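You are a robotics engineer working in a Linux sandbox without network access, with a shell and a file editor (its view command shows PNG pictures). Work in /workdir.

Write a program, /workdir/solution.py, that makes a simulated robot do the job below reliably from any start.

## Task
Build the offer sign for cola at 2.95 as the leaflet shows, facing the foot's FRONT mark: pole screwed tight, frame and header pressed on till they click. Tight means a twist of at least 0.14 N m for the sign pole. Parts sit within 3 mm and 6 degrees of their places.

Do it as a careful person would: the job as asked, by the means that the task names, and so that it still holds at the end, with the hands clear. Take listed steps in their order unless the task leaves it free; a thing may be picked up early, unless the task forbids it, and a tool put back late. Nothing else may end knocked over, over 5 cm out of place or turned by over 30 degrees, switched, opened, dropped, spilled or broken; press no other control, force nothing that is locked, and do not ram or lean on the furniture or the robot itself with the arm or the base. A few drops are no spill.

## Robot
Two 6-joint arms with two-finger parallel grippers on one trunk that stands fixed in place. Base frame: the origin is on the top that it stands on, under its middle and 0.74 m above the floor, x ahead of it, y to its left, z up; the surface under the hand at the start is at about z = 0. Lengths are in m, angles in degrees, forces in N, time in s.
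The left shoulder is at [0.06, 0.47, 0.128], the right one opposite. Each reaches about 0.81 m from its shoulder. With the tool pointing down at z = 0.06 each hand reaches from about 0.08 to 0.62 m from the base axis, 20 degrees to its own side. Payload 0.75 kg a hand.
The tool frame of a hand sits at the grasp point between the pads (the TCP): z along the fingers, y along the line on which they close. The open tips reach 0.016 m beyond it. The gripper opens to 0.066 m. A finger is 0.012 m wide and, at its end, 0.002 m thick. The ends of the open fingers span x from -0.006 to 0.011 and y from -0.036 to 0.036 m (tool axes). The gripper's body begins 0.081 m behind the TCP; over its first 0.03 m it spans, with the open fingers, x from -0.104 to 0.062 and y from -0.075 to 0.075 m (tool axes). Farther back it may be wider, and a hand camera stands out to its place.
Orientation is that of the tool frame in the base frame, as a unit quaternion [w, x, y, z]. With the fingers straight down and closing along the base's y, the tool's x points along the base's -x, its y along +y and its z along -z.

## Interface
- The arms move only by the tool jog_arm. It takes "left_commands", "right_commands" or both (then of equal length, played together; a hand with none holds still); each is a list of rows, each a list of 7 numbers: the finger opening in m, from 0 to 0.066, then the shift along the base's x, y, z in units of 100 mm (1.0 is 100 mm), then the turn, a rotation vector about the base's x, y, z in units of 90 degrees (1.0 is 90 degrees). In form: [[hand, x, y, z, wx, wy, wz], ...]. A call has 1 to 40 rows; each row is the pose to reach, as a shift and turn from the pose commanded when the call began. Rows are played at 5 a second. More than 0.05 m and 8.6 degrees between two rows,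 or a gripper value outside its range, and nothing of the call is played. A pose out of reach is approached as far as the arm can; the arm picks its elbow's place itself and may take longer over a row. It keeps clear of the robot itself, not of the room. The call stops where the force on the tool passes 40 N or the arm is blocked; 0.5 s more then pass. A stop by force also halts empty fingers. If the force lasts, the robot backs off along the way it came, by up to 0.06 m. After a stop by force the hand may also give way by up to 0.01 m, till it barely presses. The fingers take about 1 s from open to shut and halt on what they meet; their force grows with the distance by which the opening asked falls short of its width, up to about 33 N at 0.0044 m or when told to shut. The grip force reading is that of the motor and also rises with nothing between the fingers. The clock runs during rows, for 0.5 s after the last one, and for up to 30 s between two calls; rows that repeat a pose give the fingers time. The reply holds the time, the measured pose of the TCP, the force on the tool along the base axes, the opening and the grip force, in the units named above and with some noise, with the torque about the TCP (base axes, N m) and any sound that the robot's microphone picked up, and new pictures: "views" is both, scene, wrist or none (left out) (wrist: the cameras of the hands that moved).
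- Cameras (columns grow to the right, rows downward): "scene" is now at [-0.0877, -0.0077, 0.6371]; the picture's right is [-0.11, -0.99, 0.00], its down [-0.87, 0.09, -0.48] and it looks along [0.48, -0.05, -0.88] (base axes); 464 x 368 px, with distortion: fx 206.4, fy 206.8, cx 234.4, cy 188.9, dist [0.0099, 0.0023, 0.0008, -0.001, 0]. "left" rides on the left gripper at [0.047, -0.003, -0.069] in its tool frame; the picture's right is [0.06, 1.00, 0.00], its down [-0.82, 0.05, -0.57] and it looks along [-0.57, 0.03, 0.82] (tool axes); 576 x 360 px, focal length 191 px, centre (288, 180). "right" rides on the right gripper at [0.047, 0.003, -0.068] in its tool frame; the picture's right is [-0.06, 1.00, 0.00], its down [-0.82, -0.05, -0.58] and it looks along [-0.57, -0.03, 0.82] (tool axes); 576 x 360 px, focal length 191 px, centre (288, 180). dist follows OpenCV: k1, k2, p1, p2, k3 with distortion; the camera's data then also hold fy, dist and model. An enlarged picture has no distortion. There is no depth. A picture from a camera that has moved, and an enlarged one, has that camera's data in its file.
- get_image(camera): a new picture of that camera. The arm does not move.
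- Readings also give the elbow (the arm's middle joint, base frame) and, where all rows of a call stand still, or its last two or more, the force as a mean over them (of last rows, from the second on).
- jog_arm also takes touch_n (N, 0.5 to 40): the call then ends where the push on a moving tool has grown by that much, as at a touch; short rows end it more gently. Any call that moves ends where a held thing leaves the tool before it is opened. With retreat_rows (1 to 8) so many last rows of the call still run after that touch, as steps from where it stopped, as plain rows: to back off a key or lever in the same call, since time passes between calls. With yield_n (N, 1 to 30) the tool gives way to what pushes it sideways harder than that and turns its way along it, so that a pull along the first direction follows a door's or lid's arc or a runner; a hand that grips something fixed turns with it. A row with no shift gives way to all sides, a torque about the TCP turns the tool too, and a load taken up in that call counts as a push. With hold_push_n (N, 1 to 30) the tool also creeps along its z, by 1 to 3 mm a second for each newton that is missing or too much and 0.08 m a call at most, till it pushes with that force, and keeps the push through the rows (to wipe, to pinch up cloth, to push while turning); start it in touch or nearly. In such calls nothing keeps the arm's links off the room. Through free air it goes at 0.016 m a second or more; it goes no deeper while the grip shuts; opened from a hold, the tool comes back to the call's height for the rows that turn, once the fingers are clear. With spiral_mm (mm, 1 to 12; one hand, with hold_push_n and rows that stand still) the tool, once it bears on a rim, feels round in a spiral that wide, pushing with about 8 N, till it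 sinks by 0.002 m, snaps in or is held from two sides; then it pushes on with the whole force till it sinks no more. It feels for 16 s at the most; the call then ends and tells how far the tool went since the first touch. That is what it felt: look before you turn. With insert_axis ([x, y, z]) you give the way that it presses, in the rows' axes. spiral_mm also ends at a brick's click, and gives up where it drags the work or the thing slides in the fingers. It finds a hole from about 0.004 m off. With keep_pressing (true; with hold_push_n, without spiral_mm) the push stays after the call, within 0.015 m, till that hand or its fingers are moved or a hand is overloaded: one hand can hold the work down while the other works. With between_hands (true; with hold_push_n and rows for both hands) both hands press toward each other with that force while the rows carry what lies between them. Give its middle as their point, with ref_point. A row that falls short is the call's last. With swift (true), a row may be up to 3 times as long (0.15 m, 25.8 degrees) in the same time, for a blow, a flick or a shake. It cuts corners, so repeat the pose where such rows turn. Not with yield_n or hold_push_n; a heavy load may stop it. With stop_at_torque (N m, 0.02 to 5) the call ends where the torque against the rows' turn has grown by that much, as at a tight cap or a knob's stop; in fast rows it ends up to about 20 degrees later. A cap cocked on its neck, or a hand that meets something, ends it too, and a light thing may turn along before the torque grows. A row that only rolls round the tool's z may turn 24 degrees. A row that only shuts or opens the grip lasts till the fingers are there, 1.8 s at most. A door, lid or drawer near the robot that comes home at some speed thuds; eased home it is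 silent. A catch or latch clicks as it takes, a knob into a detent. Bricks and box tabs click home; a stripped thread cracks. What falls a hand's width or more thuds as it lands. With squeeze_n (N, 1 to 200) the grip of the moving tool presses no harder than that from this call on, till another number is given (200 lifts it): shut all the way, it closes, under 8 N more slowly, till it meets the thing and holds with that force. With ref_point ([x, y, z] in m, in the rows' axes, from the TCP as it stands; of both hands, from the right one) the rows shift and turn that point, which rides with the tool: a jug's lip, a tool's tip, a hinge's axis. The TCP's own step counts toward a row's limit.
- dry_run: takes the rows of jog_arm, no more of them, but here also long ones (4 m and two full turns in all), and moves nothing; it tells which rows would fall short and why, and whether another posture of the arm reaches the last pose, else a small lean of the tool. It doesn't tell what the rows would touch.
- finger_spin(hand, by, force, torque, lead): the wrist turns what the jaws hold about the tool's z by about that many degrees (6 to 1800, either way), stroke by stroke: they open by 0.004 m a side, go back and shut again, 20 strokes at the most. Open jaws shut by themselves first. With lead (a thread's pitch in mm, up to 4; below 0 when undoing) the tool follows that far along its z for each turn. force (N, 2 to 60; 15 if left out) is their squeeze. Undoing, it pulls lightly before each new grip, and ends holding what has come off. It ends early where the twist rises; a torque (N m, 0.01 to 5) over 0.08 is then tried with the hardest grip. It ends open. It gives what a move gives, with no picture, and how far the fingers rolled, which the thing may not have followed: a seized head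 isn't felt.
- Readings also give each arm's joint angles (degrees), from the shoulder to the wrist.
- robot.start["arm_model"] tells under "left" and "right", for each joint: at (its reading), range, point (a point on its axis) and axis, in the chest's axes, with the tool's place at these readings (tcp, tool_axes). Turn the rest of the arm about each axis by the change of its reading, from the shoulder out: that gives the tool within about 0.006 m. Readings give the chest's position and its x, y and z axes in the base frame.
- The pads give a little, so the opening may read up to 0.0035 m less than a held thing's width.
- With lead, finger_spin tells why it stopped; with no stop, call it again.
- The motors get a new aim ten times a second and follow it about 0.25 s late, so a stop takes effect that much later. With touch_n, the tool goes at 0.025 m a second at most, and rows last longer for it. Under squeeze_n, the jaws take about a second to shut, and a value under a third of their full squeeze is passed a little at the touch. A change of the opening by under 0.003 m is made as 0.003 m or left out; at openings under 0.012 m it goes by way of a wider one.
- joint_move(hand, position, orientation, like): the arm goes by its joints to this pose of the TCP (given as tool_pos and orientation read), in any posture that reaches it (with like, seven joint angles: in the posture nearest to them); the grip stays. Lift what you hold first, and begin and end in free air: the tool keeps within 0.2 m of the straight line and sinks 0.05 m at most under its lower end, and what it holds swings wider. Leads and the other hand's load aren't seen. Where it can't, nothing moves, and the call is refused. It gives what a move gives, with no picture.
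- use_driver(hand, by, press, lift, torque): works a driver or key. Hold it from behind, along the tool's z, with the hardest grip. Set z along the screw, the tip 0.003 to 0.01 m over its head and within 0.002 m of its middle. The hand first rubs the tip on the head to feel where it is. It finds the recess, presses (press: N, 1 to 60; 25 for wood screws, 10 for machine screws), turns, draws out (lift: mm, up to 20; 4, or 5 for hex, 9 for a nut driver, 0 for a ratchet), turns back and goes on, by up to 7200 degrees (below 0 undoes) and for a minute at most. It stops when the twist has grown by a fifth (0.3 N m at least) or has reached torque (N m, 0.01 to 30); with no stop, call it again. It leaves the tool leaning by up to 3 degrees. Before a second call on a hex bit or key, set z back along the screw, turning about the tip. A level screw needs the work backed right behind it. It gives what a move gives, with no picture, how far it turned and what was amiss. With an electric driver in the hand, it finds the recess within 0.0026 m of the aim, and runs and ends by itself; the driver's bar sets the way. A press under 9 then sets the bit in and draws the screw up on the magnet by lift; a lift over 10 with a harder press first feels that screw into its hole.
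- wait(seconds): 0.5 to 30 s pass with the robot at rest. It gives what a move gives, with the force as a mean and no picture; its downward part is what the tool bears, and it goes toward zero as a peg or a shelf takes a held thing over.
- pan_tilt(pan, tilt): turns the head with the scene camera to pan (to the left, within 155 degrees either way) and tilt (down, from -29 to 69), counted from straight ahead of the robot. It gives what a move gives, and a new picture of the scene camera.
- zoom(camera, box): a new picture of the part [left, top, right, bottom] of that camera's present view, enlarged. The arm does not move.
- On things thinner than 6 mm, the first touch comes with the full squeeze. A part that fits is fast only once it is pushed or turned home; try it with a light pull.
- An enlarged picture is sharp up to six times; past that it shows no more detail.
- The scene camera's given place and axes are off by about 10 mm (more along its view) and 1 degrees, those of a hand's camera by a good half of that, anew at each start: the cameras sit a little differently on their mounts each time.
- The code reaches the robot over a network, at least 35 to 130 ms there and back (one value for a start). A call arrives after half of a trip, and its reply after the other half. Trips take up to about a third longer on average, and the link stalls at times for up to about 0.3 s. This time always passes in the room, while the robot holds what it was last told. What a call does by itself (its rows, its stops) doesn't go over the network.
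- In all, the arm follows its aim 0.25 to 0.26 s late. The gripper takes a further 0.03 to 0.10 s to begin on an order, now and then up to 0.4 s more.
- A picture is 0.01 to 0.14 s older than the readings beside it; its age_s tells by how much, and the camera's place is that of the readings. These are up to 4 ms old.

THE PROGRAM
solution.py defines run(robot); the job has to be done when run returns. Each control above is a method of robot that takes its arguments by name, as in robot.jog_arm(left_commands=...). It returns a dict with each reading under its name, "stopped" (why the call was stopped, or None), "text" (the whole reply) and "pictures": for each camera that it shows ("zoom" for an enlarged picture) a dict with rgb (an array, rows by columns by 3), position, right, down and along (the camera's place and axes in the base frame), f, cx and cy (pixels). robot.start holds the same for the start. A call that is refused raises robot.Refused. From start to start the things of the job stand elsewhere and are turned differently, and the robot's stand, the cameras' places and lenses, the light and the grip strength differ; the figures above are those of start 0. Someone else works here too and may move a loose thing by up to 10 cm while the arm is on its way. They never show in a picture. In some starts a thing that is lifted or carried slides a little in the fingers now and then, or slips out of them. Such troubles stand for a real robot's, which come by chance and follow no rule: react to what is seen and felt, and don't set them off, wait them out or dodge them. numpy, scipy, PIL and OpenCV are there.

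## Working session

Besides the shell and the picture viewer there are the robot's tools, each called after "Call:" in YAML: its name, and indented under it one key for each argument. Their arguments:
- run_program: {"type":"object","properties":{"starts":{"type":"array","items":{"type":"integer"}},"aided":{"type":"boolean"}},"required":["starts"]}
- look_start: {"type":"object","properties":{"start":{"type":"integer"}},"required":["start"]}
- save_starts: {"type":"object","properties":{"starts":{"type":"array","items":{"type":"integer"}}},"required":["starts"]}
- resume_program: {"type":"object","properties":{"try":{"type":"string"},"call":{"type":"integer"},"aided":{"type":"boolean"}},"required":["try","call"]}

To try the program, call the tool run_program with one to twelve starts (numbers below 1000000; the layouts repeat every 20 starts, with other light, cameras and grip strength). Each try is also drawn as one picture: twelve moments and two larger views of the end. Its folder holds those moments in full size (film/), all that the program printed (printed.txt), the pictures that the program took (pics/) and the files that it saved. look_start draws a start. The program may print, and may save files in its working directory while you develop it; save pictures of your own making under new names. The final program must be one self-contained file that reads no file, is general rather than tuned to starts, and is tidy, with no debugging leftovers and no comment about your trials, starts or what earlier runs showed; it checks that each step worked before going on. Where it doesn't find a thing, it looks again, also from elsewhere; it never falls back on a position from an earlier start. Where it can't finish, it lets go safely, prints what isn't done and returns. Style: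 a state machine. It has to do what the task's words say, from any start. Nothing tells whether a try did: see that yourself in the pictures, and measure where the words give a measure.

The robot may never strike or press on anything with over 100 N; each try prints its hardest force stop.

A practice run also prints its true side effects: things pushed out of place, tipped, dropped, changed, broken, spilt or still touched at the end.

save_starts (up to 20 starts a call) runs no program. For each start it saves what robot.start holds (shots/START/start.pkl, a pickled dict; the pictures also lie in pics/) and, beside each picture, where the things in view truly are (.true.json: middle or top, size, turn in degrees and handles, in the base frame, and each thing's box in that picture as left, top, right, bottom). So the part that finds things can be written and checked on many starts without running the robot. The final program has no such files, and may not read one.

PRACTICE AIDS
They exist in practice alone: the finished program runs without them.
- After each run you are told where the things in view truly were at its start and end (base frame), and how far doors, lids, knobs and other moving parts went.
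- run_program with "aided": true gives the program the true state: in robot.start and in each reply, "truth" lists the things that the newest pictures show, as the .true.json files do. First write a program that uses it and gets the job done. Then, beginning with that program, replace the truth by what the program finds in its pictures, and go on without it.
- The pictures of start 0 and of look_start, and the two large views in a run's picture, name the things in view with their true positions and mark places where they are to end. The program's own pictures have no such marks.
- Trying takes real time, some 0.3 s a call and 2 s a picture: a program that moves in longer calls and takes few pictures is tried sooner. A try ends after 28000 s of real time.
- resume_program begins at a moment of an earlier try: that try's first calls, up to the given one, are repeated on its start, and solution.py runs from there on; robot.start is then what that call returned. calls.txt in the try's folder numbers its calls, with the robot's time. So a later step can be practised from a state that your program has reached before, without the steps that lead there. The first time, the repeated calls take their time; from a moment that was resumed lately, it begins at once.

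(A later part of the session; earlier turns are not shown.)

```bash
cd /workdir && cat src/g_cell.py src/h_survey.py
```

```text
# ---------------------------------------------------------------- moving and looking

RUN_UP = np.array([1, -1.5, -1.5, 1.5, 1.5, 3]) * DEG
STIFFNESS = np.array([250, 280, 185, 45, 45, 10])
PARKED = {"left": at(340, 470, 260, DOWN), "right": at(340, -470, 260, DOWN)}
NEAR = spread(40, 40, 40, 20, 20, 20)
LEAST_QUALITY = {"foot": 0.65, "holder": 0.45, "pole": 0.35}


class Trouble(Exception):
    """A step did not work."""


class Cell:
    """The robot's controls in terms of true poses."""

    def __init__(self, robot):
        self.robot, self.world, self.readings = robot, World(), dict(robot.start)
        self.lens = dict(robot.start["pictures"])
        self.command = {hand: self.reading(hand) for hand in HANDS}
        self.lead = {hand: np.array([0.2, -0.6, 1.4, -1.1, -1.4, 0]) * DEG for hand in HANDS}
        self.opening, self.grasp, self.clicked = {hand: 0.066 for hand in HANDS}, {}, False
        self.nominal = {hand: inv(self.reading(hand)) @ read_camera(self.lens[hand]) for hand in HANDS}
        self.nominal["scene"] = read_camera(self.lens["scene"])
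        self.take(robot.start)

    def reading(self, hand):
        w, x, y, z = self.readings[hand + "_orientation"]
        return pose(self.readings[hand + "_tool_pos"], Rotation.from_quat([x, y, z, w]).as_matrix())

    def width(self, hand):
        return self.readings[hand + "_width"]

    def take(self, reply):
        self.readings.update(reply)
        self.clicked |= "snap" in reply.get("text", "")
        for hand in HANDS:
            if hand + "_tool_pos" in reply:
                self.world.joints[hand] = joints_for(hand, self.reading(hand))
        return reply

    def call(self, control, **arguments):
        return self.take(getattr(self.robot, control)(**arguments))

    def posture(self, hand):
        return self.world.joints[hand] + self.world.x[self.world.zero[hand]]

    def aim(self, hand, q):
        """The command that brings the joints truly to these angles."""
        return tool_at(hand, q - self.world.x[self.world.zero[hand]] + self.lead[hand])

    def play(self, hand, poses, **options):
        """Commands these poses, one a row."""
        for first in range(0, len(poses), 40):
            part = poses[first:first + 40]
            rows = [[self.opening[hand], *map(float, offset(T, self.command[hand]) / np.repeat([0.1, np.pi / 2], 3))] for T in part]
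            before = self.world.joints[hand]
            reply = self.call("jog_arm", **{hand + "_commands": rows}, **options)
            self.world.loosen(hand, np.abs(self.world.joints[hand] - before).max() + 2 * DEG)
            self.command[hand] = self.reading(hand) if reply["stopped"] else part[-1]
            if "out of reach" in reply["text"] and not reply["stopped"]:
                self.command_anew(hand)
                raise Trouble(f"the {hand} arm fell short")
            if reply["stopped"]:
                break
        return reply

    def command_anew(self, hand):
        """After a row that fell short, the commanded pose is unknown: this sets it to a known one."""
        T = at(z=10) @ self.reading(hand)
        x, y, z, w = map(float, Rotation.from_matrix(T[:3, :3]).as_quat())
        self.call("joint_move", hand=hand, position=T[:3, 3].tolist(), orientation=[w, x, y, z], like=self.readings[hand + "_joint angles"])
        self.command[hand] = T

    def follow(self, hand, poses, shift, angle=4 * DEG, **options):
        """Passes through poses at a pace of so many metres and radians a row, starting and ending softly."""
        poses = [self.command[hand], *poses]
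        steps = np.array([offset(B, A) for A, B in zip(poses, poses[1:])])
        cost = np.maximum(np.linalg.norm(steps[:, :3], axis=1) / shift, np.linalg.norm(steps[:, 3:], axis=1) / angle)
        cost = np.r_[0, np.cumsum(cost + 1e-9)]
        pace = np.ones(int(cost[-1]) + 2)
        pace[[0, -1]] = 0.5
        rows = []
        for c in np.cumsum(pace) / pace.sum() * cost[-1]:
            i = min(np.searchsorted(cost, c) - 1, len(steps) - 1)
            rows.append(moved(poses[i], steps[i] * (c - cost[i]) / (cost[i + 1] - cost[i])))
        return self.play(hand, rows, **options)

    def go(self, hand, joints, shift, angle=4 * DEG):
        if self.follow(hand, self.aim(hand, np.array(joints)), shift, angle)["stopped"]:
            raise Trouble(f"the {hand} arm was stopped")

    def line(self, hand, T, pace=0.012):
        self.go(hand, [joints_for(hand, T)], pace)

    def travel(self, hand, T):
        """Takes the tool to a pose by a free path."""
        space = self.space(hand)
        route = space.path(self.posture(hand), joints_for(hand, T))
        if route is None:
            raise Trouble(f"the {hand} arm has no free way")
        pace = 0.7 if self.world.carried(hand) else 1
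        self.go(hand, np.vstack([space.sweep(a, b) for a, b in zip(route, route[1:])]), 0.04 * pace, 7.5 * DEG * pace)

    def park(self, hand):
        if not self.is_at(hand, PARKED[hand], NEAR):
            self.travel(hand, PARKED[hand])

    def withdraw(self, hand):
        """Leaves whatever the hand is near, lifting a load and drawing empty fingers back, and parks it."""
        T = self.world.place(hand)
        away = at(z=50) @ T if self.world.carried(hand) else T @ at(z=-50)
        if not self.is_at(hand, PARKED[hand], NEAR) and ease(joints_for(hand, away)) > 0:
            self.line(hand, away)
        self.park(hand)

    def is_at(self, hand, T, tolerance, point=np.eye(4)):
        """Whether a point of the tool is within the tolerance, in its own axes, of where this pose puts it."""
        return (np.abs(offset(inv(T @ point) @ self.world.place(hand) @ point, np.eye(4))) <= tolerance).all()

    def arrive(self, hand, T, way, tolerance, point=np.eye(4)):
        """Comes to a pose through a free one.

        Each try runs up from the same side, so that the joints' friction repeats and can be allowed for.
        """
        goal, free = joints_for(hand, T), joints_for(hand, way)
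        for attempt in range(4):
            self.go(hand, [free, free + RUN_UP, free, goal], 0.012, 2 * DEG)
            if self.is_at(hand, T, tolerance, point):
                return
            gain = 0.6 if attempt or self.is_at(hand, T, 3 * tolerance, point) else 1
            self.lead[hand] = np.clip(self.lead[hand] + gain * (goal - self.posture(hand)), -4 * DEG, 4 * DEG)

    def push(self, hand, T, force):
        """Commands a pose and so much beyond it as the soft joints need to push there with this force."""
        q = joints_for(hand, T)
        slope = (tool_at(hand, q + 1e-6 * np.eye(6))[:, :3, 3] - T[:3, 3]) / 1e-6
        return self.follow(hand, [self.aim(hand, q + slope @ force / STIFFNESS)], 0.003)

    def roll(self, hand, angle, step, **options):
        """Rolls the tool about its z, so many degrees a row. Tells whether it was stopped."""
        start, count = self.command[hand], int(abs(angle) / step) + 1
        poses = [start @ at(R=rz(angle * (i + 1) / count)) for i in range(count)]
        rows = int(160 / step)
        return any(self.play(hand, poses[i:i + rows], **options)["stopped"] for i in range(0, count, rows))

    def grip(self, hand, opening, **options):
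        self.opening[hand] = float(opening)
        self.play(hand, [self.command[hand]] * 2, **options)
        return self.width(hand)

    def holds(self, hand):
        width = self.grasp[hand].width
        return max(width - 0.005, 0.001) < self.width(hand) < width + 0.003

    def arm(self, hand):
        return arm_boxes(hand, self.posture(hand), self.width(hand))

    def solids(self, without=()):
        """The fixtures and the things that stand about."""
        world = self.world
        return FIXTURES + [(world.place(name), thing.shape.hull) for name, thing in world.things.items()
                           if len(thing.shape.hull) and not {*without, *HANDS} & {*world.lineage(name)}]

    def space(self, hand):
        """The room that an arm has with what it carries."""
        world, other = self.world, OTHER[hand]
        load = [apply(world.relative(name), skin(SHAPES[name].hull, 0.012)) for name in world.carried(hand)]
        solids = self.solids() + self.arm(other) + [(world.place(name), SHAPES[name].hull) for name in world.carried(other)]
        return Space(hand, np.vstack([hand_points(self.width(hand)), *load]), solids)

    def turn_head(self, pan):
        self.lens["scene"] = self.call("pan_tilt", pan=pan, tilt=60)["pictures"]["scene"]
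        self.nominal["scene"] = read_camera(self.lens["scene"])

    def picture(self, camera, points, margin):
        """An enlarged picture that holds these points; None where they are out of view."""
        lens = self.lens[camera]
        height, width = lens["rgb"].shape[:2]
        Q = apply(inv(self.world.camera(camera, self.nominal[camera])), points)
        Q = Q[Q[:, 2] > 0.02]
        if not len(Q):
            return None
        uv, border = Q[:, :2] / Q[:, 2:] * lens["f"] + [lens["cx"], lens["cy"]], margin * lens["f"] / Q[:, 2:]
        size = np.array([width, height])
        lo, hi = np.maximum((uv - border).min(0), 0), np.minimum((uv + border).max(0), size)
        if (hi <= lo).any():
            return None
        half = size / 2 * np.clip(((hi - lo) / size).max(), 1 / 6, 0.99)
        middle = np.clip((lo + hi) / 2, half, size - half)
        picture = self.call("zoom", camera=camera, box=[*map(float, middle - half), *map(float, middle + half)])["pictures"]["zoom"]
        if camera in HANDS:
            self.world.joints[camera] = joints_for(camera, read_camera(picture) @ inv(self.nominal[camera]))
        return picture

    def view(self, camera, picture, name, alone=False):
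        """A picture for finding a thing in, knowing what blocks the sight (alone: but for what rides on it)."""
        world = self.world
        blockers = [(thing.shape, world.place(other)) for other, thing in world.things.items()
                    if len(thing.shape.hull) and other != name and not (alone and name in world.lineage(other))]
        blockers += [(Shape(np.c_[boxes.reshape(-1, 6) / MM, np.zeros(len(boxes))]), T)
                     for hand in HANDS if hand != camera for T, boxes in self.arm(hand)]
        view = View(picture, world.camera(camera, self.nominal[camera]), blockers)
        if camera in HANDS and name in SHAPES:
            for side, shadow in itertools.product((-1, 1), FINGER_SHADOWS):
                if camera in world.lineage(name):
                    blockers.append((Convex((shadow + [0, self.grasp[camera].width / 2 + MM, 0]) * [1, side, 1]), world.place(camera)))
                else:
                    view.cover(apply(world.place(camera), (shadow + [0, self.width(camera) / 2, 0]) * [1, side, 1]))
        return view

    def sight(self, camera, names, detail=None):
        """Looks at things in a picture of them all, and in one of some points of detail. Gives those that it finds."""
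        world = self.world
        doubt = max(np.diag(world.expect(name, camera, self.nominal[camera])[1])[:3].max() for name in names)
        corners = np.vstack([apply(world.place(name), world.things[name].shape.corners) for name in names])
        pictures = [self.picture(camera, points, 3 * np.sqrt(doubt) + 4 * MM) for points in (corners, detail) if points is not None]
        pictures = [picture for picture in pictures if picture is not None]
        return [name for name in names if pictures and
                self.absorb(camera, name, [self.view(camera, picture, name) for picture in pictures], LEAST_QUALITY.get(name, 0.5))]

    def absorb(self, camera, name, views, least):
        """Fits a thing to views of it and, if it is there, learns from them."""
        world = self.world
        J, covariance = world.expect(name, camera, self.nominal[camera])
        fit = locate(views, world.things[name].shape, world.place(name), covariance)
        if fit.quality >= least:
            world.learn(name, J, covariance, fit)
        return fit.quality >= least

    def find_fingers(self, hand):
        """Learns where the hand's camera sits from its view of the fingertips."""
        self.world.put(hand + " fingers", fingers(self.width(hand)), hand, np.eye(4), spread(0.3, 0.2, 0.3, 0.3, 0.3, 0.2))
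        return bool(self.sight(hand, [hand + " fingers"]))


# ---------------------------------------------------------------- finding things on the table

AREA = np.array([(x, y, 0) for x in (0.02, 0.55) for y in (-0.5, 0.47)])
WIDE_PLACES = ((-40, 55), (40, 55))
NARROW_PLACES = ((-52, 0), (0, 0), (52, 0), (-30, -55), (30, -55))
NUMBERS = ("two", "three", "five", "seven", "nine")

# How a thing looks from afar: the ways it can rest, the step of the headings to try, its colour
# (as shares of the table's; None where only its contours show), and its area in m^2.
Looks = namedtuple("Looks", "rests step colour area")
LOOKS = {
    "foot": Looks([np.eye(3)], 180, lambda r, g, b: (r < 0.5) & (b < 0.5) & (r < 1.3 * b), 0.016),
    "holder": Looks([np.eye(3)], 45, lambda r, g, b: (r > 1.45 * b) & (g > 1.1 * b) & (g < 2.2 * b), 0.018),
    "frame": Looks([np.eye(3), rx(98.4), rx(-97.8)], 180, lambda r, g, b: (r > 1.8 * g) & (g < 1.5 * b), 0.012),
    "header": Looks([np.eye(3), rx(90), rx(180)], 180, lambda r, g, b: (g > 2 * b) & (r > 2 * b), 0.006),
    "pole": Looks([np.eye(3), ry(94.6)], 30, None, 0.003),
    **{name: Looks([rx(90), rx(-90)], 30, None, 0.003) for name in ("cola", *NUMBERS)},
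}


def resting(shape, R):
    """The pose in which a shape, so turned, rests on the table round the origin."""
    points = shape.ridges(2 * MM)[0] @ R.T
    middle = (points.min(0) + points.max(0)) / 2
    return pose([-middle[0], -middle[1], -min(points[:, 2].min(), 0) if R[2, 2] > 0.99 else -points[:, 2].min()], R)


def patches(view, looks):
    """The patches of a view with about a thing's colour and size: their middles and headings, the likeliest first."""
    if looks.colour:
        found = looks.colour(*np.moveaxis(view.image / np.median(view.image[view.mask > 0], axis=0), 2, 0))
    else:
        grey, known = view.image.mean(2), view.mask.astype(np.float32)
        ground = cv2.GaussianBlur(grey * known, (0, 0), 3) / (cv2.GaussianBlur(known, (0, 0), 3) + 1e-6)
        busy = cv2.GaussianBlur(np.abs(grey - ground) * known, (0, 0), 1.5) > 0.022 * np.median(grey)
        disc = cv2.getStructuringElement(cv2.MORPH_ELLIPSE, (9, 9))
        found = cv2.morphologyEx(cv2.morphologyEx(busy * view.mask, cv2.MORPH_CLOSE, disc[2:-2, 2:-2]), cv2.MORPH_OPEN, disc) > 0
    count, labels = cv2.connectedComponents(cv2.morphologyEx(found * view.mask, cv2.MORPH_CLOSE, np.ones((3, 3))))
    result = []
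    for label_ in range(1, count):
        points = view.ground(np.argwhere(labels == label_)[:, ::-1], 0.015)
        middle, sight = points.mean(0), points.mean(0) - view.T[:3, 3]
        share = len(points) * (sight @ view.T[:3, 2]) ** 3 / (view.f ** 2 * abs(sight[2])) / looks.area
        if 0.2 < share < 3 and min(np.linalg.norm(middle - SHOULDER[hand]) for hand in HANDS) < 0.7 and middle[0] > -0.15:
            along = np.linalg.eigh(np.cov(points[:, :2].T))[1][:, 1]
            result.append((abs(np.log(share)), middle * [1, 1, 0], np.arctan2(along[1], along[0]) / DEG % 180 - 180))
    return [patch[1:] for patch in sorted(result, key=lambda patch: patch[0])]


def wide_tiles(view, holder):
    """How purple (above 0) or green (below) the two wide places of the holder look."""
    faces = [[(x + dx, y - 2, z) for dx in range(-28, 29, 8) for z in (55, 62, 69)] for x, y in WIDE_PLACES]
    uv = view.project(apply(holder, np.array(faces) * MM))[0].astype(np.float32)
    r, g, b = np.moveaxis(cv2.remap(view.image, uv, None, cv2.INTER_LINEAR, borderMode=cv2.BORDER_REPLICATE) + 1, 2, 0)
    return np.median(np.where(g > r, r - g, np.maximum(b - g, 0)) / (r + g + b), axis=1)


def evidence(view, name, fit):
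    """How well a fitted pose explains the picture: by the outline and by the prints that face the camera."""
    total = fit.quality
    for design in SHAPES[name].prints:
        if unit(apply(inv(fit.T), view.T[:3, 3]) - design.points.mean(0)) @ design.normal > 0.25:
            total += 0.3 * (view.likeness(design, [fit.T])[0] - 0.35)
    if name == "holder":
        total += 2 * np.minimum(np.abs(wide_tiles(view, fit.T)), 0.1).sum()
    return total


class Survey:
    """Finds things anew, wherever they lie."""

    def __init__(self, cell):
        self.cell, self.world = cell, cell.world

    def lookouts(self):
        """Takes up one point of view after the other and gives its camera."""
        for hand in HANDS:
            self.cell.park(hand)
        yield "scene"
        for pan in (25, -25, 0):
            self.cell.turn_head(pan)
            yield "scene"
        for hand, side in zip(HANDS, (1, -1)):
            if not self.world.carried(hand):
                self.cell.travel(hand, at(230, side * 200, 240, DOWN))
                yield hand
                self.cell.park(hand)

    def find(self, name):
        search = {"leaflet": self.find_leaflet, "tiles": self.read_tiles}.get(name, lambda camera: self.find_part(camera, name))
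        return any(search(camera) for camera in self.lookouts())

    def find_leaflet(self, camera):
        view = self.cell.view(camera, self.cell.picture(camera, np.vstack([AREA, AREA + [0.2, 0, 0.3]]), 0), "leaflet")
        design = SHAPES["leaflet"].prints[0]
        best = np.array([450, 0, -90])
        for reach, count in (((250, 450, 30), 30000), ((20, 20, 8), 2000), ((6, 6, 3), 2000)):
            tries = best + RANDOM.uniform(-1, 1, (count, 3)) * reach
            scores = np.concatenate([view.likeness(design, [at(x, y, 0, rz(yaw)) for x, y, yaw in part])
                                     for part in np.split(tries, count // 2000)])
            best = tries[scores.argmax()]
        if scores.max() > 0.6:
            self.world.put("leaflet", SHAPES["leaflet"], None, at(*best[:2], 0, rz(best[2])), spread(10, 10, 1, 1, 1, 2))
        return scores.max() > 0.6

    def overview(self, camera, name):
        """A view of the whole work area in which the robot and the other known things are left out."""
        view = self.cell.view(camera, self.cell.picture(camera, AREA, 0), name, alone=True)
        arms = [solid for hand in HANDS if hand != camera for solid in self.cell.arm(hand)]
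        for T, boxes in self.cell.solids(without=[name]) + arms:
            for box in boxes + np.array([-4, 4]) * MM:
                corners = apply(T, list(itertools.product(*box)))
                if view.project(corners)[1].min() > 0.05:
                    view.cover(corners)
        return view

    def find_part(self, camera, name):
        return self.examine(camera, name, patches(self.overview(camera, name), LOOKS[name])[:4])

    def confirm(self, camera, name):
        """Takes a closer look at a thing on the table, with an open mind as to which way round it is."""
        T = max((self.world.place(name) @ inv(resting(SHAPES[name], R)) for R in LOOKS[name].rests), key=lambda T: T[2, 2])
        return self.examine(camera, name, [(T[:3, 3] * [1, 1, 0], yaw_of(T))])

    def examine(self, camera, name, places):
        """Tries each way that a thing can rest at each place (middle, heading), and keeps the one that fits.

        The way round in which it was last seen counts for a little more.
        """
        cell, world, shape, looks = self.cell, self.world, SHAPES[name], LOOKS[name]
        size, former = np.ptp(shape.corners, axis=0).max(), world.things.get(name)
        sigma, best = spread(0.1 * size / MM, 0.1 * size / MM, 0.3, 0.3, 0.3, min(0.4 * looks.step, 12)), (0,)
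        for middle, heading in places:
            picture = cell.picture(camera, middle[None] + [0, 0, 0.02], size / 2 + 0.035)
            if picture is None or best[0] > 0.8:
                continue
            view = cell.view(camera, picture, name, alone=True)
            for R in looks.rests:
                for yaw in [0] if name in ("pole", "header") and abs(R[2, 2]) > 0.99 else range(0, 360, looks.step):
                    world.put(name, shape, None, pose(middle, rz(heading + yaw)) @ resting(shape, R), sigma)
                    fit = locate([view], shape, world.place(name), world.expect(name, camera, cell.nominal[camera])[1])
                    as_before = former is not None and np.linalg.norm(offset(fit.T, former.reference)[3:]) < 30 * DEG
                    best = max(best, (evidence(view, name, fit) + 0.08 * as_before, fit.T, R, view), key=lambda option: option[0])
        if best[0] < LEAST_QUALITY.get(name, 0.5) + 0.05:
            world.things.pop(name, None)
            world.things.update({name: former} if former else {})
            return False
        _, T, R, view = best
        T = T @ inv(resting(shape, R))
        world.put(name, shape, None, pose([*T[:2, 3], 0], rz(yaw_of(T))) @ resting(shape, R), sigma)
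        cell.absorb(camera, name, [view], 0)
        return True

    def read_tiles(self, camera):
        """Tells which tile stands in which place of the holder."""
        cell, world = self.cell, self.world
        holder = world.place("holder")
        picture = cell.picture(camera, apply(holder, SHAPES["holder"].corners * [1, 1, 3.5]), 0.01)
        if picture is None:
            return False
        view = cell.view(camera, picture, "holder")
        shifts = list(itertools.product(range(-4, 5), range(-8, 9)))
        scores = np.array([[view.likeness(SHAPES[name].prints[0], [holder @ at(x + dx, y, 10 + dz) for dx, dz in shifts]).max()
                            for x, y in NARROW_PLACES] for name in NUMBERS])
        order = max(itertools.permutations(range(5)), key=lambda order: scores[range(5), order].sum())
        purple = wide_tiles(view, holder)
        if scores[range(5), order].min() < 0.6 or np.ptp(purple) < 0.05:
            return False
        places = [WIDE_PLACES[purple.argmax()], WIDE_PLACES[purple.argmin()], *(NARROW_PLACES[i] for i in order)]
        for name, (x, y) in zip(("cola", "tea", *NUMBERS), places):
            world.put(name, SHAPES[name], "holder", at(x, y, 10), spread(0.5, 0.3, 0.3, 1, 0.5, 0.5))
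        return True
```

```bash
cd /workdir && cat src/i_plan.py
```

```text
# ---------------------------------------------------------------- grasps and plans

# In the leaflet's order: where each part goes on its parent, how far above that (mm) it begins to
# enter, how far to each side the fit reaches, and whether it has to be pressed till it clicks.
Seat = namedtuple("Seat", "parent T entry reach clicks")
SEATS = {
    "pole": Seat("foot", at(z=22), 9, 18, False),
    "frame": Seat("foot", at(z=80), 12, 30, True),
    "cola": Seat("frame", at(-60.3, 0, 18), 44, 42, False),
    "two": Seat("frame", at(-5.1, 0, 18), 44, 26, False),
    "nine": Seat("frame", at(39.1, 0, 18), 44, 26, False),
    "five": Seat("frame", at(77.3, 0, 18), 44, 26, False),
    "header": Seat("frame", at(z=77), 8, 106, True),
}
TILTS = (0, -15, 15, -30, 30, -45, 45)

# The tool's pose in the part's frame, the part's width there, the opening with which
# the fingers come round it, and whether it can be mounted so.
Grasp = namedtuple("Grasp", "T width opening cost mounts")
Step = namedtuple("Step", "state hand grasp T")


def pinches(points, closing, pointing, tilts, width, cost=0.0, mounts=False, spare=20):
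    """Grasps with the pads' middle at these points (mm), each way round and tilted about the closing line."""
    return [Grasp(at(*point, np.c_[np.cross(side * closing, pointing), side * closing, pointing] @ ry(tilt)) @ at(-2, 0, -8),
                  width * MM, (width + spare) * MM, cost + (tilt / 50) ** 2, mounts)
            for point in points for side in (1, -1) for tilt in tilts]


def tile_grasps(half):
    edge = half - 7
    return (pinches([(0, 0, 60)], Y, -Z, TILTS, 4, mounts=True)
            + pinches([(-edge, 0, 59), (edge, 0, 59)], Y, -Z, TILTS, 4, 1.0, mounts=True)
            + pinches([(edge, 0, 14)], Y, -X, (0, -30, 30), 4, 0.5) + pinches([(-edge, 0, 14)], Y, X, (0, -30, 30), 4, 0.5)
            + [grasp for side in (1, -1) if half < 25
               for grasp in pinches([(0, side * 7, 20)], X, -side * Y, TILTS[:3], 2 * half, 1.0)])


def pole_grasps():
    tilts = (0, -30, 30, -45, 45, -60, 60, -75, 75, -90, 90)
    grasps = [grasp for roll in range(30, 180, 30) for grasp in pinches([(0, 0, 44)], rz(roll) @ Y, -Z, tilts, 22, mounts=True)]
    for spare, cost in ((20, 0), (4, 2)):
        grasps += pinches([(0, 0, 44)], Y, -Z, tilts, 22, cost, True, spare)
        grasps += pinches([(0, 0, 9)], Y, X, TILTS[:3], 29, cost, False, spare) + pinches([(0, 0, 9)], Y, -X, TILTS[:3], 29, cost, False, spare)
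    return grasps


GRASPS = {
    "pole": pole_grasps(),
    "frame": (pinches([(0, 0, 14)], Y, -Z, (0, -10, 10), 24, mounts=True)
              + pinches([(-80, 0, 14), (80, 0, 14)], Y, -Z, TILTS, 24, 0.5)
              + pinches([(58.2, 0.2, 52)], Y, -Z, TILTS, 11.6)
              + pinches([(x, 14.2, 9) for x in (-65, -40, 40, 65)], Z, -Y, TILTS[:3], 18, 1.0)
              + pinches([(x, -7, 9) for x in (-60, 39)], Z, Y, TILTS[:3], 18, 1.0)),
    "header": (pinches([(0, 0, 27)], Y, -Z, TILTS, 16, mounts=True)
               + pinches([(-60, 0, 27), (60, 0, 27)], Y, -Z, TILTS, 16)
               + pinches([(-60, 0, 11), (60, 0, 11)], Y, Z, TILTS, 16)
               + [grasp for side in (1, -1)
                  for grasp in pinches([(x, side * 3.5, 19) for x in (-65, -45, 45, 65)], Z, -side * Y, TILTS[:5], 38, 0.5)]),
    "cola": tile_grasps(33),
    **{name: tile_grasps(16) for name in ("two", "nine", "five")},
}


def rate(cell, hand, poses, opening, solids):
    """The cost of standing at these poses, which grows as the joints' range or the room runs out."""
    q = joints_for(hand, np.array(poses))
    easy = ease(q - cell.world.x[cell.world.zero[hand]]).min()
    if easy < 3:
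        return np.inf
    fingertips = Space(hand, finger_points(opening), solids).clearance(q, -MM).min()
    palm = Space(hand, PALM_SKIN, solids).clearance(q).min()
    if fingertips < -4 * MM or palm < 4 * MM:
        return np.inf
    room = np.array([easy / 14, q[:, 2].min() / (90 * DEG), fingertips / 0.01, palm / 0.03])
    return 3 * (np.maximum(1 - room, 0) ** 2).sum() + 10 * (fingertips < 1.5 * MM)


class Planner:
    """Chooses the hands and grasps by which one part gets to its seat, handing it over where needed."""

    def __init__(self, cell, name):
        self.cell, self.world, self.name = cell, cell.world, name
        self.solids, self.hull = cell.solids(without=[name]), [(np.eye(4), SHAPES[name].hull)]
        self.grasps = [grasp for grasp in GRASPS[name] if gap(apply(grasp.T, PALM_SKIN), self.hull) > 0.003]
        self.rates, self.meetings = {}, {}

    def rate(self, hand, poses, opening):
        key = (hand, opening, (np.round(poses, 4) + 0.0).tobytes())
        if key not in self.rates:
            self.rates[key] = rate(self.cell, hand, poses, opening, self.solids)
        return self.rates[key]

    def pick_cost(self, hand, grasp):
        T = self.world.place(self.name) @ grasp.T
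        return self.rate(hand, [T, T @ at(z=-45), T @ at(z=-90), at(z=50) @ T], grasp.opening)

    def mounting(self, hand, grasp):
        """The cost of mounting with this grasp, and the best way round for the part on its parent."""
        seat, options = SEATS[self.name], [(np.inf, None)]
        for yaw in range(0, 360, 30) if self.name == "pole" else [0]:
            S = seat.T @ at(R=rz(yaw))
            T = self.world.place(seat.parent) @ S @ grasp.T
            options.append((self.rate(hand, [T, T @ at(z=-45), at(z=seat.entry + 40) @ T], grasp.opening), S))
        return min(options, key=lambda option: option[0])

    def meeting(self, giver, first, second):
        """The part's pose at which it can pass from the first grasp to the other hand's second, or None."""
        taker = OTHER[giver]
        tools = {giver: np.array([first.T @ at(z=-back) for back in (0, 25, 50)]),
                 taker: np.array([second.T @ at(z=-back) for back in (0, 45, 90)])}
        for (a, b), (grasp, other) in zip(((giver, taker), (taker, giver)), ((first, second), (second, first))):
            if gap(apply(tools[a], hand_points(grasp.opening)), [(other.T, hand_boxes(other.opening))]).min() < 0.012:
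                return None
        wrists = {hand: apply(tools[hand][0], -HAND_LENGTH * Z) for hand in HANDS}
        middle, across = (first.T[:3, 3] + second.T[:3, 3]) / 2, unit(wrists["left"] - wrists["right"])
        ahead = unit(np.cross(across, wrists["left"] - middle + 1e-4))
        R = rot(RANDOM.uniform(-1, 1, (1500, 3)) * [0.5, 1.2, 0.6]) @ np.array([ahead, across, np.cross(ahead, across)])
        T = np.tile(np.eye(4), (len(R), 1, 1))
        T[:, :3, :3], T[:, :3, 3] = R, RANDOM.uniform((0.2, -0.12, 0.2), (0.42, 0.12, 0.34), (len(R), 3)) - R @ middle
        q = {hand: joints_for(hand, T[:, None] @ tools[hand]) for hand in HANDS}
        easy = np.minimum(*(ease(q[hand]).min(1) for hand in HANDS))
        for i in np.argsort(-easy)[:60]:
            load = apply(T[i], skin(SHAPES[self.name].hull, 0.02))
            if easy[i] > 10 and gap(load, self.solids) > 0.04 and all(
                    Space(hand, hand_points(0.04), self.solids).clearance(q[hand][i]).min() > 0.035 and
                    Space(hand, PALM_SKIN, arm_boxes(OTHER[hand], q[OTHER[hand]][i, 0], 0.04)[1:]).clearance(q[hand][i]).min() > 0.035
                    for hand in HANDS):
                return T[i]
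        return None

    def can_meet(self, giver, i, j):
        if (giver, i, j) not in self.meetings:
            self.meetings[giver, i, j] = self.meeting(giver, self.grasps[i], self.grasps[j])
        return self.meetings[giver, i, j] is not None

    def next_step(self):
        """The first step of the cheapest plan."""
        holder, grasps = self.world.things[self.name].parent, self.grasps
        indices = range(len(grasps))
        if holder in HANDS:
            grasps.append(self.cell.grasp[holder]._replace(T=inv(self.world.relative(self.name))))
            firsts = [(holder, len(grasps) - 1, 0)]
        else:
            firsts = [(hand, i, self.pick_cost(hand, grasps[i])) for hand in HANDS for i in indices]
        lasts = {(hand, i): self.mounting(hand, grasp) for hand in HANDS for i, grasp in enumerate(grasps) if grasp.mounts}
        plans = []
        for hand, i, pick in (first for first in firsts if first[2] < np.inf):
            for (last, k), (mount, _) in lasts.items():
                if hand == last and i == k:
                    chains = [(i,)]
                elif hand != last:
                    chains = [(i, k)] if k in indices else []
                else:
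                    chains = [(i, j, k) for j in indices] if k in indices and self.name != "pole" else []
                plans += [(pick + mount + sum(5 + grasps[j].cost for j in chain), hand, chain) for chain in chains if mount < np.inf]
        for _, hand, chain in sorted(plans):
            if all(self.can_meet(*edge) for edge in zip((hand, OTHER[hand]), chain, chain[1:])):
                if holder not in HANDS:
                    return Step("pick", hand, grasps[chain[0]], None)
                if len(chain) == 1:
                    return Step("mount", hand, grasps[chain[0]], lasts[hand, chain[0]][1])
                return Step("hand_over", OTHER[hand], grasps[chain[1]], self.meetings[hand, chain[0], chain[1]])
        raise Trouble(f"there is no way to bring the {self.name} to its place")


def lookout(cell, hand, target):
    """A pose from which a hand looks at a point as nearly as it can along the other hand's closing line, or None."""
    across, space = cell.world.place(OTHER[hand])[:3, 1], cell.space(hand)
    T = np.array([pose(target, rz(heading) @ ry(90 + dip) @ rz(roll)) @ at(z=-back)
                  for heading in range(0, 360, 10) for dip in (20, 35, 50) for roll in (0, 180) for back in (130, 180)])
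    q, sights = joints_for(hand, T), apply(T, [[0.047, 0, -0.069]]) - target
    order = np.argsort(np.maximum(30 - ease(q), 0) / 100 - np.abs(unit(sights[:, 0]) @ across))
    clear = (i for i in order if ease(q[i]) > 12 and space.clearance(q[i])[0] > 0.045
             and gap(target + np.linspace(0.45, 1, 10)[:, None] * sights[i], space.solids) > 0.02)
    return next((T[i] for i in itertools.islice(clear, 0, 30, 5) if space.path(cell.posture(hand), q[i]) is not None), None)


def round_collar(hand, foot, roll):
    """The upright tool pose with the pads round the pole's collar, at this angle of the last joint."""
    q = joints_for(hand, pose(apply(foot, 40 * MM * Z), DOWN))
    return tool_at(hand, np.r_[q[:5], roll * DEG]) @ at(x=-1)


def screwing(cell):
    """The hand that screws the pole best, and the angles of its last joint between which it turns freely."""
    solids, rolls, options = cell.solids(without=["pole"]), range(-150, 151, 30), []
    for hand in HANDS:
        poses = [round_collar(hand, cell.world.place("foot"), roll) for roll in rolls]
        costs = [rate(cell, hand, [T, T @ at(z=-90)], 0.056, solids) for T in poses]
        options += [(max(costs[i:j + 1]) - (j - i), hand, rolls[i], rolls[j]) for i in range(len(rolls)) for j in range(i + 2, len(rolls))]
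    if min(options)[0] == np.inf:
        raise Trouble("no hand can turn the pole")
    return min(options)[1:]


def free_place(cell, hand):
    """A tool pose, leaning as now, at which the hand's load is down on a clear part of the table."""
    space, R = cell.space(hand), cell.world.place(hand)[:3, :3]
    height = 2 * MM - (space.points @ R.T)[:, 2].min()
    for x, y, yaw in RANDOM.uniform((0.1, -0.45, -180), (0.5, 0.45, 180), (300, 3)):
        T = pose((x, y, height), rz(yaw) @ R)
        q = joints_for(hand, np.array([T, at(z=60) @ T]))
        if ease(q).min() > 10 and space.clearance(q, -1).min() > 0.03:
            return T
    raise Trouble("there is no room to set the part down")
```

```bash
cd /workdir && cat src/j_job.py; cat dev/dbg.py dev/mk.py dev/log.sh
```

```text
# ---------------------------------------------------------------- the job

SETBACKS = 8
SEARCH = ((0, 0), (0, 0), (0, 1), (0, -1), (1, 0), (-1, 0))
GRIP_SLACK = spread(2.5, 0.3, 3, 1, 3, 1)
SLIDE = spread(1, 0.1, 1, 0.5, 3, 0.5)
NUDGE = spread(1, 1, 0, 0, 0, 0.7)
ALIGNED = spread(0.6, 0.5, 3, 0.7, 0.7, 0.5)
TIGHT = 0.24


class Missing(Trouble):
    def __init__(self, name):
        super().__init__(f"the {name} is not where it was")
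        self.name = name


class Job:
    """The state machine: each state is a method that gives the name of the next one."""

    def __init__(self, robot):
        self.cell = Cell(robot)
        self.world, self.finder = self.cell.world, Survey(self.cell)
        self.todo, self.unknown = list(SEATS), ["leaflet", "foot", "holder", "frame", "header", "tiles", "pole"]
        self.step, self.watcher, self.setbacks = None, "scene", []

    def run(self, state="calibrate"):
        while state != "done":
            try:
                state = getattr(self, state)()
            except (Trouble, self.cell.robot.Refused) as trouble:
                print(f"Setback in {state}: {trouble}.")
                self.setbacks.append(trouble)
                if state in ("give_up", "finish"):
                    state = {"give_up": "finish", "finish": "done"}[state]
                else:
                    state = "recover" if len(self.setbacks) < SETBACKS else "give_up"
        print("Not done: " + ", ".join(self.todo) + "." if self.todo else "The sign is built.")

    @property
    def part(self):
        return self.todo[0]

    @property
    def seat(self):
        return SEATS[self.part]

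    # States

    def calibrate(self):
        for hand in HANDS:
            self.cell.find_fingers(hand)
        return "survey"

    def survey(self):
        while self.unknown:
            if not self.finder.find(self.unknown[0]) and self.unknown[0] not in self.world.things:
                raise Trouble(f"no camera shows the {self.unknown[0]}")
            self.unknown.pop(0)
        return "choose"

    def choose(self):
        if not self.todo:
            return "finish"
        if self.world.things[self.part].parent == self.seat.parent:
            return "screw" if self.part == "pole" else "check"
        self.step = Planner(self.cell, self.part).next_step()
        if self.step.state != "hand_over":
            self.cell.park(OTHER[self.step.hand])
        return self.step.state

    def pick(self):
        cell, world, name = self.cell, self.world, self.part
        _, hand, grasp, _ = self.step
        planned = world.place(name)
        cell.grip(hand, grasp.opening)
        cell.travel(hand, planned @ grasp.T @ at(z=-90))
        parent = world.things[name].parent
        if parent:
            world.doubt(parent, 5 * NUDGE)
            self.see(hand, parent, name)
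        elif not self.finder.confirm(hand, name):
            raise Missing(name)
        if (np.abs(offset(world.place(name), planned)) > spread(30, 30, 30, 15, 15, 15)).any():
            return "choose"
        self.take_hold(hand, grasp)
        cell.line(hand, at(z=50) @ world.place(hand))
        self.in_hand(hand)
        return "choose"

    def hand_over(self):
        cell, world = self.cell, self.world
        _, taker, grasp, T = self.step
        giver = OTHER[taker]
        cell.park(taker)
        cell.travel(giver, T @ inv(world.relative(self.part)))
        self.in_hand(giver)
        cell.grip(taker, grasp.opening)
        cell.travel(taker, world.place(self.part) @ grasp.T @ at(z=-90))
        self.see(taker, self.part)
        self.take_hold(taker, grasp)
        self.let_go(giver)
        self.in_hand(taker)
        return "choose"

    def mount(self):
        cell, world, name, seat, hand = self.cell, self.world, self.part, self.seat, self.step.hand
        cell.travel(hand, self.over_seat(seat.entry + 40))
        self.post_watcher()
        world.doubt("foot", 5 * NUDGE)
        self.watch()
        self.come_over_seat(seat.entry + 20)
        for aside in SEARCH:
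            self.line_up(aside)
            T, cell.clicked = self.over_seat(0, aside), False
            cell.push(hand, at(z=max(seat.entry - 13, 0)) @ T, -8 * Z)
            self.touched()
            if cell.clicked or self.has_entered():
                break
            cell.line(hand, at(z=seat.entry + 15) @ T)
        else:
            raise Trouble(f"the {name} does not enter its place")
        cell.line(hand, T, 0.005)
        for force in range(14, 45, 5) if seat.clicks else [4]:
            if not cell.clicked and cell.readings[hand + "_force"][2] < 35:
                cell.push(hand, T, -force * Z)
        cell.line(hand, T, 0.005)
        if seat.clicks and not cell.clicked:
            raise Trouble(f"the {name} does not click")
        world.put(name, SHAPES[name], seat.parent, self.step.T, spread(0.5, 0.5, 2, 0.5, 0.5, 1))
        self.touched()
        self.let_go(hand)
        return "choose"

    def screw(self):
        cell, world = self.cell, self.world
        hand, first, last = screwing(cell)
        self.step, self.watcher = self.step._replace(hand=hand, T=at(z=18)), "scene"
        cell.park(OTHER[hand])
        cell.grip(hand, 0.056)
        cell.travel(hand, round_collar(hand, world.place("foot"), first) @ at(z=-90))
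        self.see(hand, "foot")
        cell.line(hand, round_collar(hand, world.place("foot"), first) @ at(z=-20))
        turned, snug = 0, False
        while turned < 6 * 360:
            self.see(hand, "foot")
            T = round_collar(hand, world.place("foot"), first)
            cell.arrive(hand, T, T @ at(z=-20), spread(1, 1, 2, 1, 1, 10))
            if cell.grip(hand, 0, squeeze_n=200 if snug else 20) < 0.024:
                raise Missing("pole")
            stopped = cell.roll(hand, 45, 1.5, stop_at_torque=TIGHT) if snug else cell.roll(hand, last - first, 12, stop_at_torque=0.14)
            angle = cell.posture(hand)[5] / DEG - first
            cell.grip(hand, 0.056, squeeze_n=200)
            world.doubt("foot", 2 * NUDGE)
            if snug and stopped:
                world.put("pole", SHAPES["pole"], "foot", self.step.T, spread(0.1, 0.1, 2, 0.2, 0.2, 1))
                cell.line(hand, T @ at(z=-75))
                return "check"
            cell.roll(hand, -angle, 22)
            turned, snug = turned + max(angle, 45), stopped
        raise Trouble("the pole does not come tight")

    def check(self):
        self.post_watcher()
        self.watch()
        if (np.abs(self.misplacement()) > spread(2.5, 2.5, 2, 4, 4, 4)).any():
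            raise Trouble(f"the {self.part} does not sit in its place")
        self.todo.pop(0)
        self.watcher, self.setbacks = "scene", []
        return "choose"

    def recover(self):
        """Backs off, and notes what has to be looked for again."""
        cell, world, trouble = self.cell, self.world, self.setbacks[-1]
        self.watcher = "scene"
        for hand in sorted(HANDS, key=lambda hand: len(world.carried(hand))):
            for name in world.carried(hand):
                if not cell.holds(hand):
                    del world.things[name]
                    self.unknown.append(name)
            if not world.carried(hand) and cell.opening[hand] == 0:
                cell.grip(hand, min(cell.width(hand) + 0.02, 0.066), squeeze_n=200)
            cell.withdraw(hand)
        if isinstance(trouble, Missing) and trouble.name in world.things:
            root = world.lineage(trouble.name)[-1]
            again = len(self.setbacks) > 1 and str(self.setbacks[-2]) == str(trouble)
            if root in HANDS:
                world.doubt(trouble.name, 4 * SLIDE)
            else:
                self.unknown.append(trouble.name if again and trouble.name == self.part else root)
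        return "survey"

    def give_up(self):
        """Sets down on the table what a hand still holds."""
        cell, world = self.cell, self.world
        for hand in HANDS:
            cell.withdraw(hand)
            for name in world.carried(hand):
                T = free_place(cell, hand)
                cell.travel(hand, at(z=60) @ T)
                cell.line(hand, T, 0.005)
                world.hand_to(name, None, GRIP_SLACK)
                self.let_go(hand)
        return "finish"

    def finish(self):
        for hand in HANDS:
            self.cell.park(hand)
        return "done"

    # Taking and letting go

    def see(self, camera, *names):
        found = self.cell.sight(camera, names)
        for name in names:
            if name not in found:
                raise Missing(name)

    def feel(self, hand):
        """Checks that the part is still held; it may have slid in the fingers."""
        if not self.cell.holds(hand):
            raise Trouble(f"the {self.part} has left the hand")
        self.world.doubt(self.part, SLIDE)

    def in_hand(self, hand):
        self.feel(hand)
        if not self.cell.sight(hand, [self.part]):
            self.world.doubt(self.part, 4 * SLIDE)
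            self.cell.sight(hand, [self.part])

    def take_hold(self, hand, grasp):
        """Brings the fingers round the part, looking at it on the way, and shuts them."""
        cell, world, name = self.cell, self.world, self.part
        tolerance = spread(1.5, 1, 2, 1, 1.5, 1.5)
        cell.line(hand, world.place(name) @ grasp.T @ at(z=-45))
        for _ in range(4):
            self.see(hand, name)
            T = world.place(name) @ grasp.T
            if cell.is_at(hand, T @ at(z=-16), 1.3 * tolerance):
                break
            cell.arrive(hand, T @ at(z=-16), T @ at(z=-45), tolerance)
        cell.line(hand, T, 0.005)
        cell.grasp[hand] = grasp
        cell.grip(hand, 0)
        if not cell.holds(hand):
            raise Missing(name)
        world.put(name, SHAPES[name], hand, inv(grasp.T), GRIP_SLACK)

    def let_go(self, hand):
        """Opens the fingers and draws them back till they are clear."""
        cell = self.cell
        cell.grip(hand, cell.grasp[hand].width + 0.02)
        near, far = (self.world.place(hand) @ at(z=-back) for back in (45, 72))
        tight = cell.space(hand).clearance(joints_for(hand, near))[0] < 0.01
        cell.line(hand, far if tight and ease(joints_for(hand, far)) > 0 else near)

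    # Bringing a part to its seat

    def post_watcher(self):
        """Sets the other hand where its camera sees the seat from the side; else the scene camera stands in."""
        other, target = OTHER[self.step.hand], apply(self.world.place(self.seat.parent) @ self.step.T, self.seat.entry * MM * Z)
        T = lookout(self.cell, other, target) if self.watcher == "scene" else None
        if T is not None:
            self.cell.grip(other, 0.066)
            self.cell.travel(other, T)
            self.watcher = other

    def watch(self):
        """Looks at the part and at what it goes on, from the working hand and from the side."""
        world, seat, hand = self.world, self.seat, self.step.hand
        if world.carried(hand):
            self.feel(hand)
        names = [*reversed(world.lineage(seat.parent)), self.part]
        zone = np.array(list(itertools.product((-seat.reach, seat.reach), (-10, 10), (seat.entry - 10, seat.entry + 20)))) * MM
        missing = [seat.parent, self.part]
        for camera in dict.fromkeys((hand, self.watcher, "scene")):
            if missing or camera == self.watcher:
                found = self.cell.sight(camera, names, apply(world.place(seat.parent) @ self.step.T, zone))
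                missing = [name for name in missing if name not in found]
        if missing:
            raise Missing(missing[0])

    def touched(self):
        self.world.doubt("foot", NUDGE)
        if self.seat.parent == "frame":
            self.world.doubt("frame", spread(0, 0, 0, 0, 0, 0.5))

    def misplacement(self):
        """How far the part is from its place, in the axes of that place."""
        return offset(inv(self.world.place(self.seat.parent) @ self.step.T) @ self.world.place(self.part), np.eye(4))

    def has_entered(self):
        self.watch()
        error = self.misplacement()
        return error[2] < (self.seat.entry - 5) * MM and np.abs(error[:2]).max() < 3 * MM

    def over_seat(self, height, aside=(0, 0)):
        """The tool's pose at which the held part is so many millimetres over its place and aside."""
        return self.world.place(self.seat.parent) @ at(*aside, height) @ self.step.T @ inv(self.world.relative(self.part))

    def come_over_seat(self, height, aside=(0, 0)):
        self.cell.arrive(self.step.hand, self.over_seat(height, aside), self.over_seat(height + 18, aside),
                         ALIGNED, self.world.relative(self.part))

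    def line_up(self, aside):
        """Brings the part just over its place, till the cameras agree that it is there."""
        height = self.seat.entry + 5
        for _ in range(4):
            self.come_over_seat(height, aside)
            self.watch()
            if self.cell.is_at(self.step.hand, self.over_seat(height, aside), 1.3 * ALIGNED, self.world.relative(self.part)):
                break


def run(robot):
    Job(robot).run()


# ---- development harness
import pickle, time, base64, zlib, io
from PIL import Image
np.set_printoptions(precision=1, suppress=True, linewidth=200)
SHOW = np.array([1e3] * 3 + [1 / DEG] * 3)
LOG = []; TRUTH = {}; OFFSET = [0]; CELL = []
def N(): return len(LOG) + OFFSET[0]
def draw(view, shape, T):
    im = (255 * (view.rgb / 255.) ** 0.7).astype(np.uint8).copy()
    im[view.mask == 0] = im[view.mask == 0] * 0.7
    pts, uv, depth, n, l, kind = view.outline(shape, T, 1.5 * MM)
    for (u, v), k in zip(uv, kind):
        cv2.circle(im, (int(u * 16), int(v * 16)), 10, [(0, 255, 255), (0, 0, 255), (0, 255, 0), (255, 0, 255)][k], -1, cv2.LINE_AA, 4)
    return im
_locate = locate; LAST = []
def locate(views, shape, E, cov):
    fit = _locate(views, shape, E, cov); LAST[:] = [views, shape, E, cov, fit]; return fit
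_absorb = Cell.absorb
def absorb(self, camera, name, views, least):
    r = _absorb(self, camera, name, views, least); views, shape, E, cov, fit = LAST; e = offset(fit.T, E); n = N()
    print(f'    #{n} {camera} sees {name}: q {fit.quality:.2f} off', e * SHOW, 'chi %.0f' % (e @ np.linalg.solve(cov, e)), '' if r else 'REJECTED')
    Image.fromarray(np.hstack([draw(v, shape, fit.T) for v in views])).save(f'fit_{n:03d}_{camera}_{name.replace(" ", "_")}.jpg', quality=85)
    key = {id(s): k for k, s in SHAPES.items()}
    pickle.dump((camera, name, [(v.rgb, v.f, v.centre, v.T, v.mask) for v in views], [(key.get(id(s)), U) for s, U in views[0].blockers], E, cov, fit.T), open(f'fit_{n:03d}_{name}.pkl', 'wb'))
    return r
Cell.absorb = absorb
_evidence = evidence; EV = []
def evidence(view, name, fit):
    EV.append((_evidence(view, name, fit), fit.T)); return EV[-1][0]
_examine = Survey.examine
def examine(self, camera, name, places):
    EV.clear(); r = _examine(self, camera, name, places)
    if EV:
        b, T = max(EV, key=lambda e: e[0])
        o = [e for e, U in EV if np.linalg.norm(U[:3, 3] - T[:3, 3]) > .015 or (U[:3, 2] @ T[:3, 2] < .9 if name == 'pole' else np.abs(offset(U, T)[3:]).max() > .35)]
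        print(f'    examined {name} by {camera}: best {b:.2f} next {max(o, default=0):.2f} at', T[:3, 3] * 1e3, 'z', T[:3, 2])
    return r
Survey.examine = examine
_call = Cell.call
def _logged(self, control, **k):
    r = _call(self, control, **k); LOG.append(control)
    for t in r.get('truth', []): TRUTH[t['name']] = t
    extra = [l for l in r['text'].split('\n') if not l.startswith(('t:', 'left_', 'right_', 'chest', 'head', 'left joints', 'right joints')) and 'times; it has' not in l]
    extra = [l for l in extra if l != 'taken' and l != r['stopped'] and not l.startswith('stops so far')]
    if extra or r['stopped']: print(f'    #{N()} {control} t={r.get("t")} stopped={r["stopped"]} | ' + ' | '.join(extra)[:300])
    return r
Cell.call = _logged
_arrive = Cell.arrive
def arrive(self, hand, T, way, tol, point=np.eye(4)):
    errs = []; go = self.go
    def g(*a):
        go(*a); errs.append(offset(inv(T @ point) @ self.world.place(hand) @ point, np.eye(4)) * SHOW)
    self.go = g
    try: _arrive(self, hand, T, way, tol, point)
    finally: del self.go
    print(f'    #{N()} arrive {hand}:', *[e[:3] for e in errs[:-1]], errs[-1])
Cell.arrive = arrive
_push = Cell.push
def push(self, hand, T, force):
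    r = _push(self, hand, T, force)
    print(f'    #{N()} push {force[2]:.0f}: off', offset(self.world.place(hand), T) * SHOW, 'F', self.readings[hand + '_force']); return r
Cell.push = push
_grip = Cell.grip
def grip(self, hand, opening, **k):
    r = _grip(self, hand, opening, **k)
    if opening == 0: print(f'    #{N()} {hand} shut on {r * 1e3:.1f} force', self.readings[hand + '_finger_force'])
    return r
Cell.grip = grip
_roll = Cell.roll
def roll(self, hand, angle, step, **k):
    q = self.world.joints[hand][5]; r = _roll(self, hand, angle, step, **k)
    if k: print(f'    #{N()} rolled {(self.world.joints[hand][5] - q) / DEG:.0f} torque', self.readings[hand + '_torque'], 'width', self.width(hand))
    return r
Cell.roll = roll
_is_at = Cell.is_at
def is_at(self, hand, T, tol, point=np.eye(4)):
    import sys
    r = _is_at(self, hand, T, tol, point)
    if sys._getframe(1).f_code.co_name in ('line_up', 'take_hold'): print('      there?', r, offset(inv(T @ point) @ self.world.place(hand) @ point, np.eye(4)) * SHOW)
    return r
Cell.is_at = is_at
_watch = Job.watch
def watch(self):
    _watch(self); w = self.world
    if self.part == 'header' or self.part == 'cola': print('      frame on foot', offset(w.relative('frame'), SEATS['frame'].T) * SHOW)
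    print(f'    #{N()} MISPLACED', self.misplacement() * SHOW, 'in hand' if w.carried(self.step.hand) else '', offset(w.relative(self.part), w.things[self.part].reference) * SHOW)
Job.watch = watch
def freeze(job):
    c, w = job.cell, job.world
    d = {k: v for k, v in c.__dict__.items() if k not in ('robot', 'world', 'grasp', 'lens', 'readings')}
    d['readings'] = {k: v for k, v in c.readings.items() if k.startswith(('left', 'right', 't')) and k != 'truth'}
    step = job.step and (job.step.state, job.step.hand, tuple(job.step.grasp), job.step.T)
    return dict(cell=d, lens={k: v | {'rgb': v['rgb'].shape} for k, v in c.lens.items()}, grasp={k: tuple(g) for k, g in c.grasp.items()},
                world={k: v for k, v in w.__dict__.items() if k != 'things'}, things={n: (t.parent, t.reference, t.index) for n, t in w.things.items() if n in SHAPES},
                job={k: v for k, v in job.__dict__.items() if k not in ('cell', 'world', 'finder', 'step', 'setbacks')}, step=step, calls=N())
def thaw(robot, st):
    job = Job.__new__(Job); c = job.cell = Cell.__new__(Cell); w = job.world = c.world = World(); c.robot = robot
    c.__dict__.update(st['cell']); w.__dict__.update(st['world']); job.__dict__.update(st['job']); job.setbacks = []; job.finder = Survey(c)
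    c.lens = {k: v | {'rgb': np.zeros(v['rgb'])} for k, v in st['lens'].items()}; c.grasp = {k: Grasp(*g) for k, g in st['grasp'].items()}
    w.things = {n: Thing(SHAPES[n], *t) for n, t in st['things'].items()}
    s = st['step']; job.step = s and Step(s[0], s[1], Grasp(*s[2]), s[3]); OFFSET[0] = st['calls']
    return job
def _wrap(name):
    f = getattr(Job, name)
    def g(self):
        tag = self.todo[0] if self.todo else ''
        if name != 'choose':
            s = self.step; more = ''
            if name in ('pick', 'hand_over', 'mount'): more = f'{s.hand} pad {apply(s.grasp.T, [.002, 0, .008]) * 1e3} z {s.grasp.T[:3, 2]} x {s.grasp.T[:3, 0]} open {s.grasp.opening * 1e3:.0f}'
            print(f'== {name} {tag} #{N()} t={self.cell.readings["t"]} cpu={time.process_time():.0f}', more)
        pickle.dump(freeze(self) | dict(state=name), open(f'state_{N():03d}_{name}_{tag}.pkl', 'wb'))
        if (name, tag) == STOP: return 'done'
        return f(self)
    setattr(Job, name, g)
for _n in ('survey', 'choose', 'pick', 'hand_over', 'mount', 'screw', 'check', 'recover', 'give_up', 'finish'): _wrap(_n)
STOP = None; BLOB = None
def run(robot):
    if BLOB:
        st = pickle.loads(zlib.decompress(base64.b64decode(BLOB))); thaw(robot, st).run(st['state'])
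    else: Job(robot).run()
"""mk.py [state.pkl] [extra.py] [state:part to stop at]: builds solution.py from src with the harness"""
import sys,glob,pickle,base64,zlib
s=''.join(open(f).read() for f in sorted(glob.glob('/workdir/src/[a-y]_*.py')))
if 'final' not in sys.argv:
    s+=open('/workdir/dev/dbg.py').read()
    for a in sys.argv[1:]:
        if a.endswith('.pkl'):
            raw=open(a,'rb').read(); s+='BLOB=%r\n'%base64.b64encode(zlib.compress(raw)).decode(); print('resume at call',pickle.loads(raw)['calls'])
        elif a.endswith('.py'): s+=open(a).read()
        else: s+='STOP=%r\n'%(tuple(a.split(':')),)
open('/workdir/solution.py','w').write(s); compile(s,'solution.py','exec')
#!/bin/bash
# log.sh RUN [from] [to]
cat /workdir/runs/$1*/printed.txt | sed 's/  */ /g; s/\. / /g; s/\.\]/]/g; s/-0 /0 /g; s/\[ /[/g' | cut -c1-${4:-190} | sed -n "${2:-1},${3:-100000}p"
```

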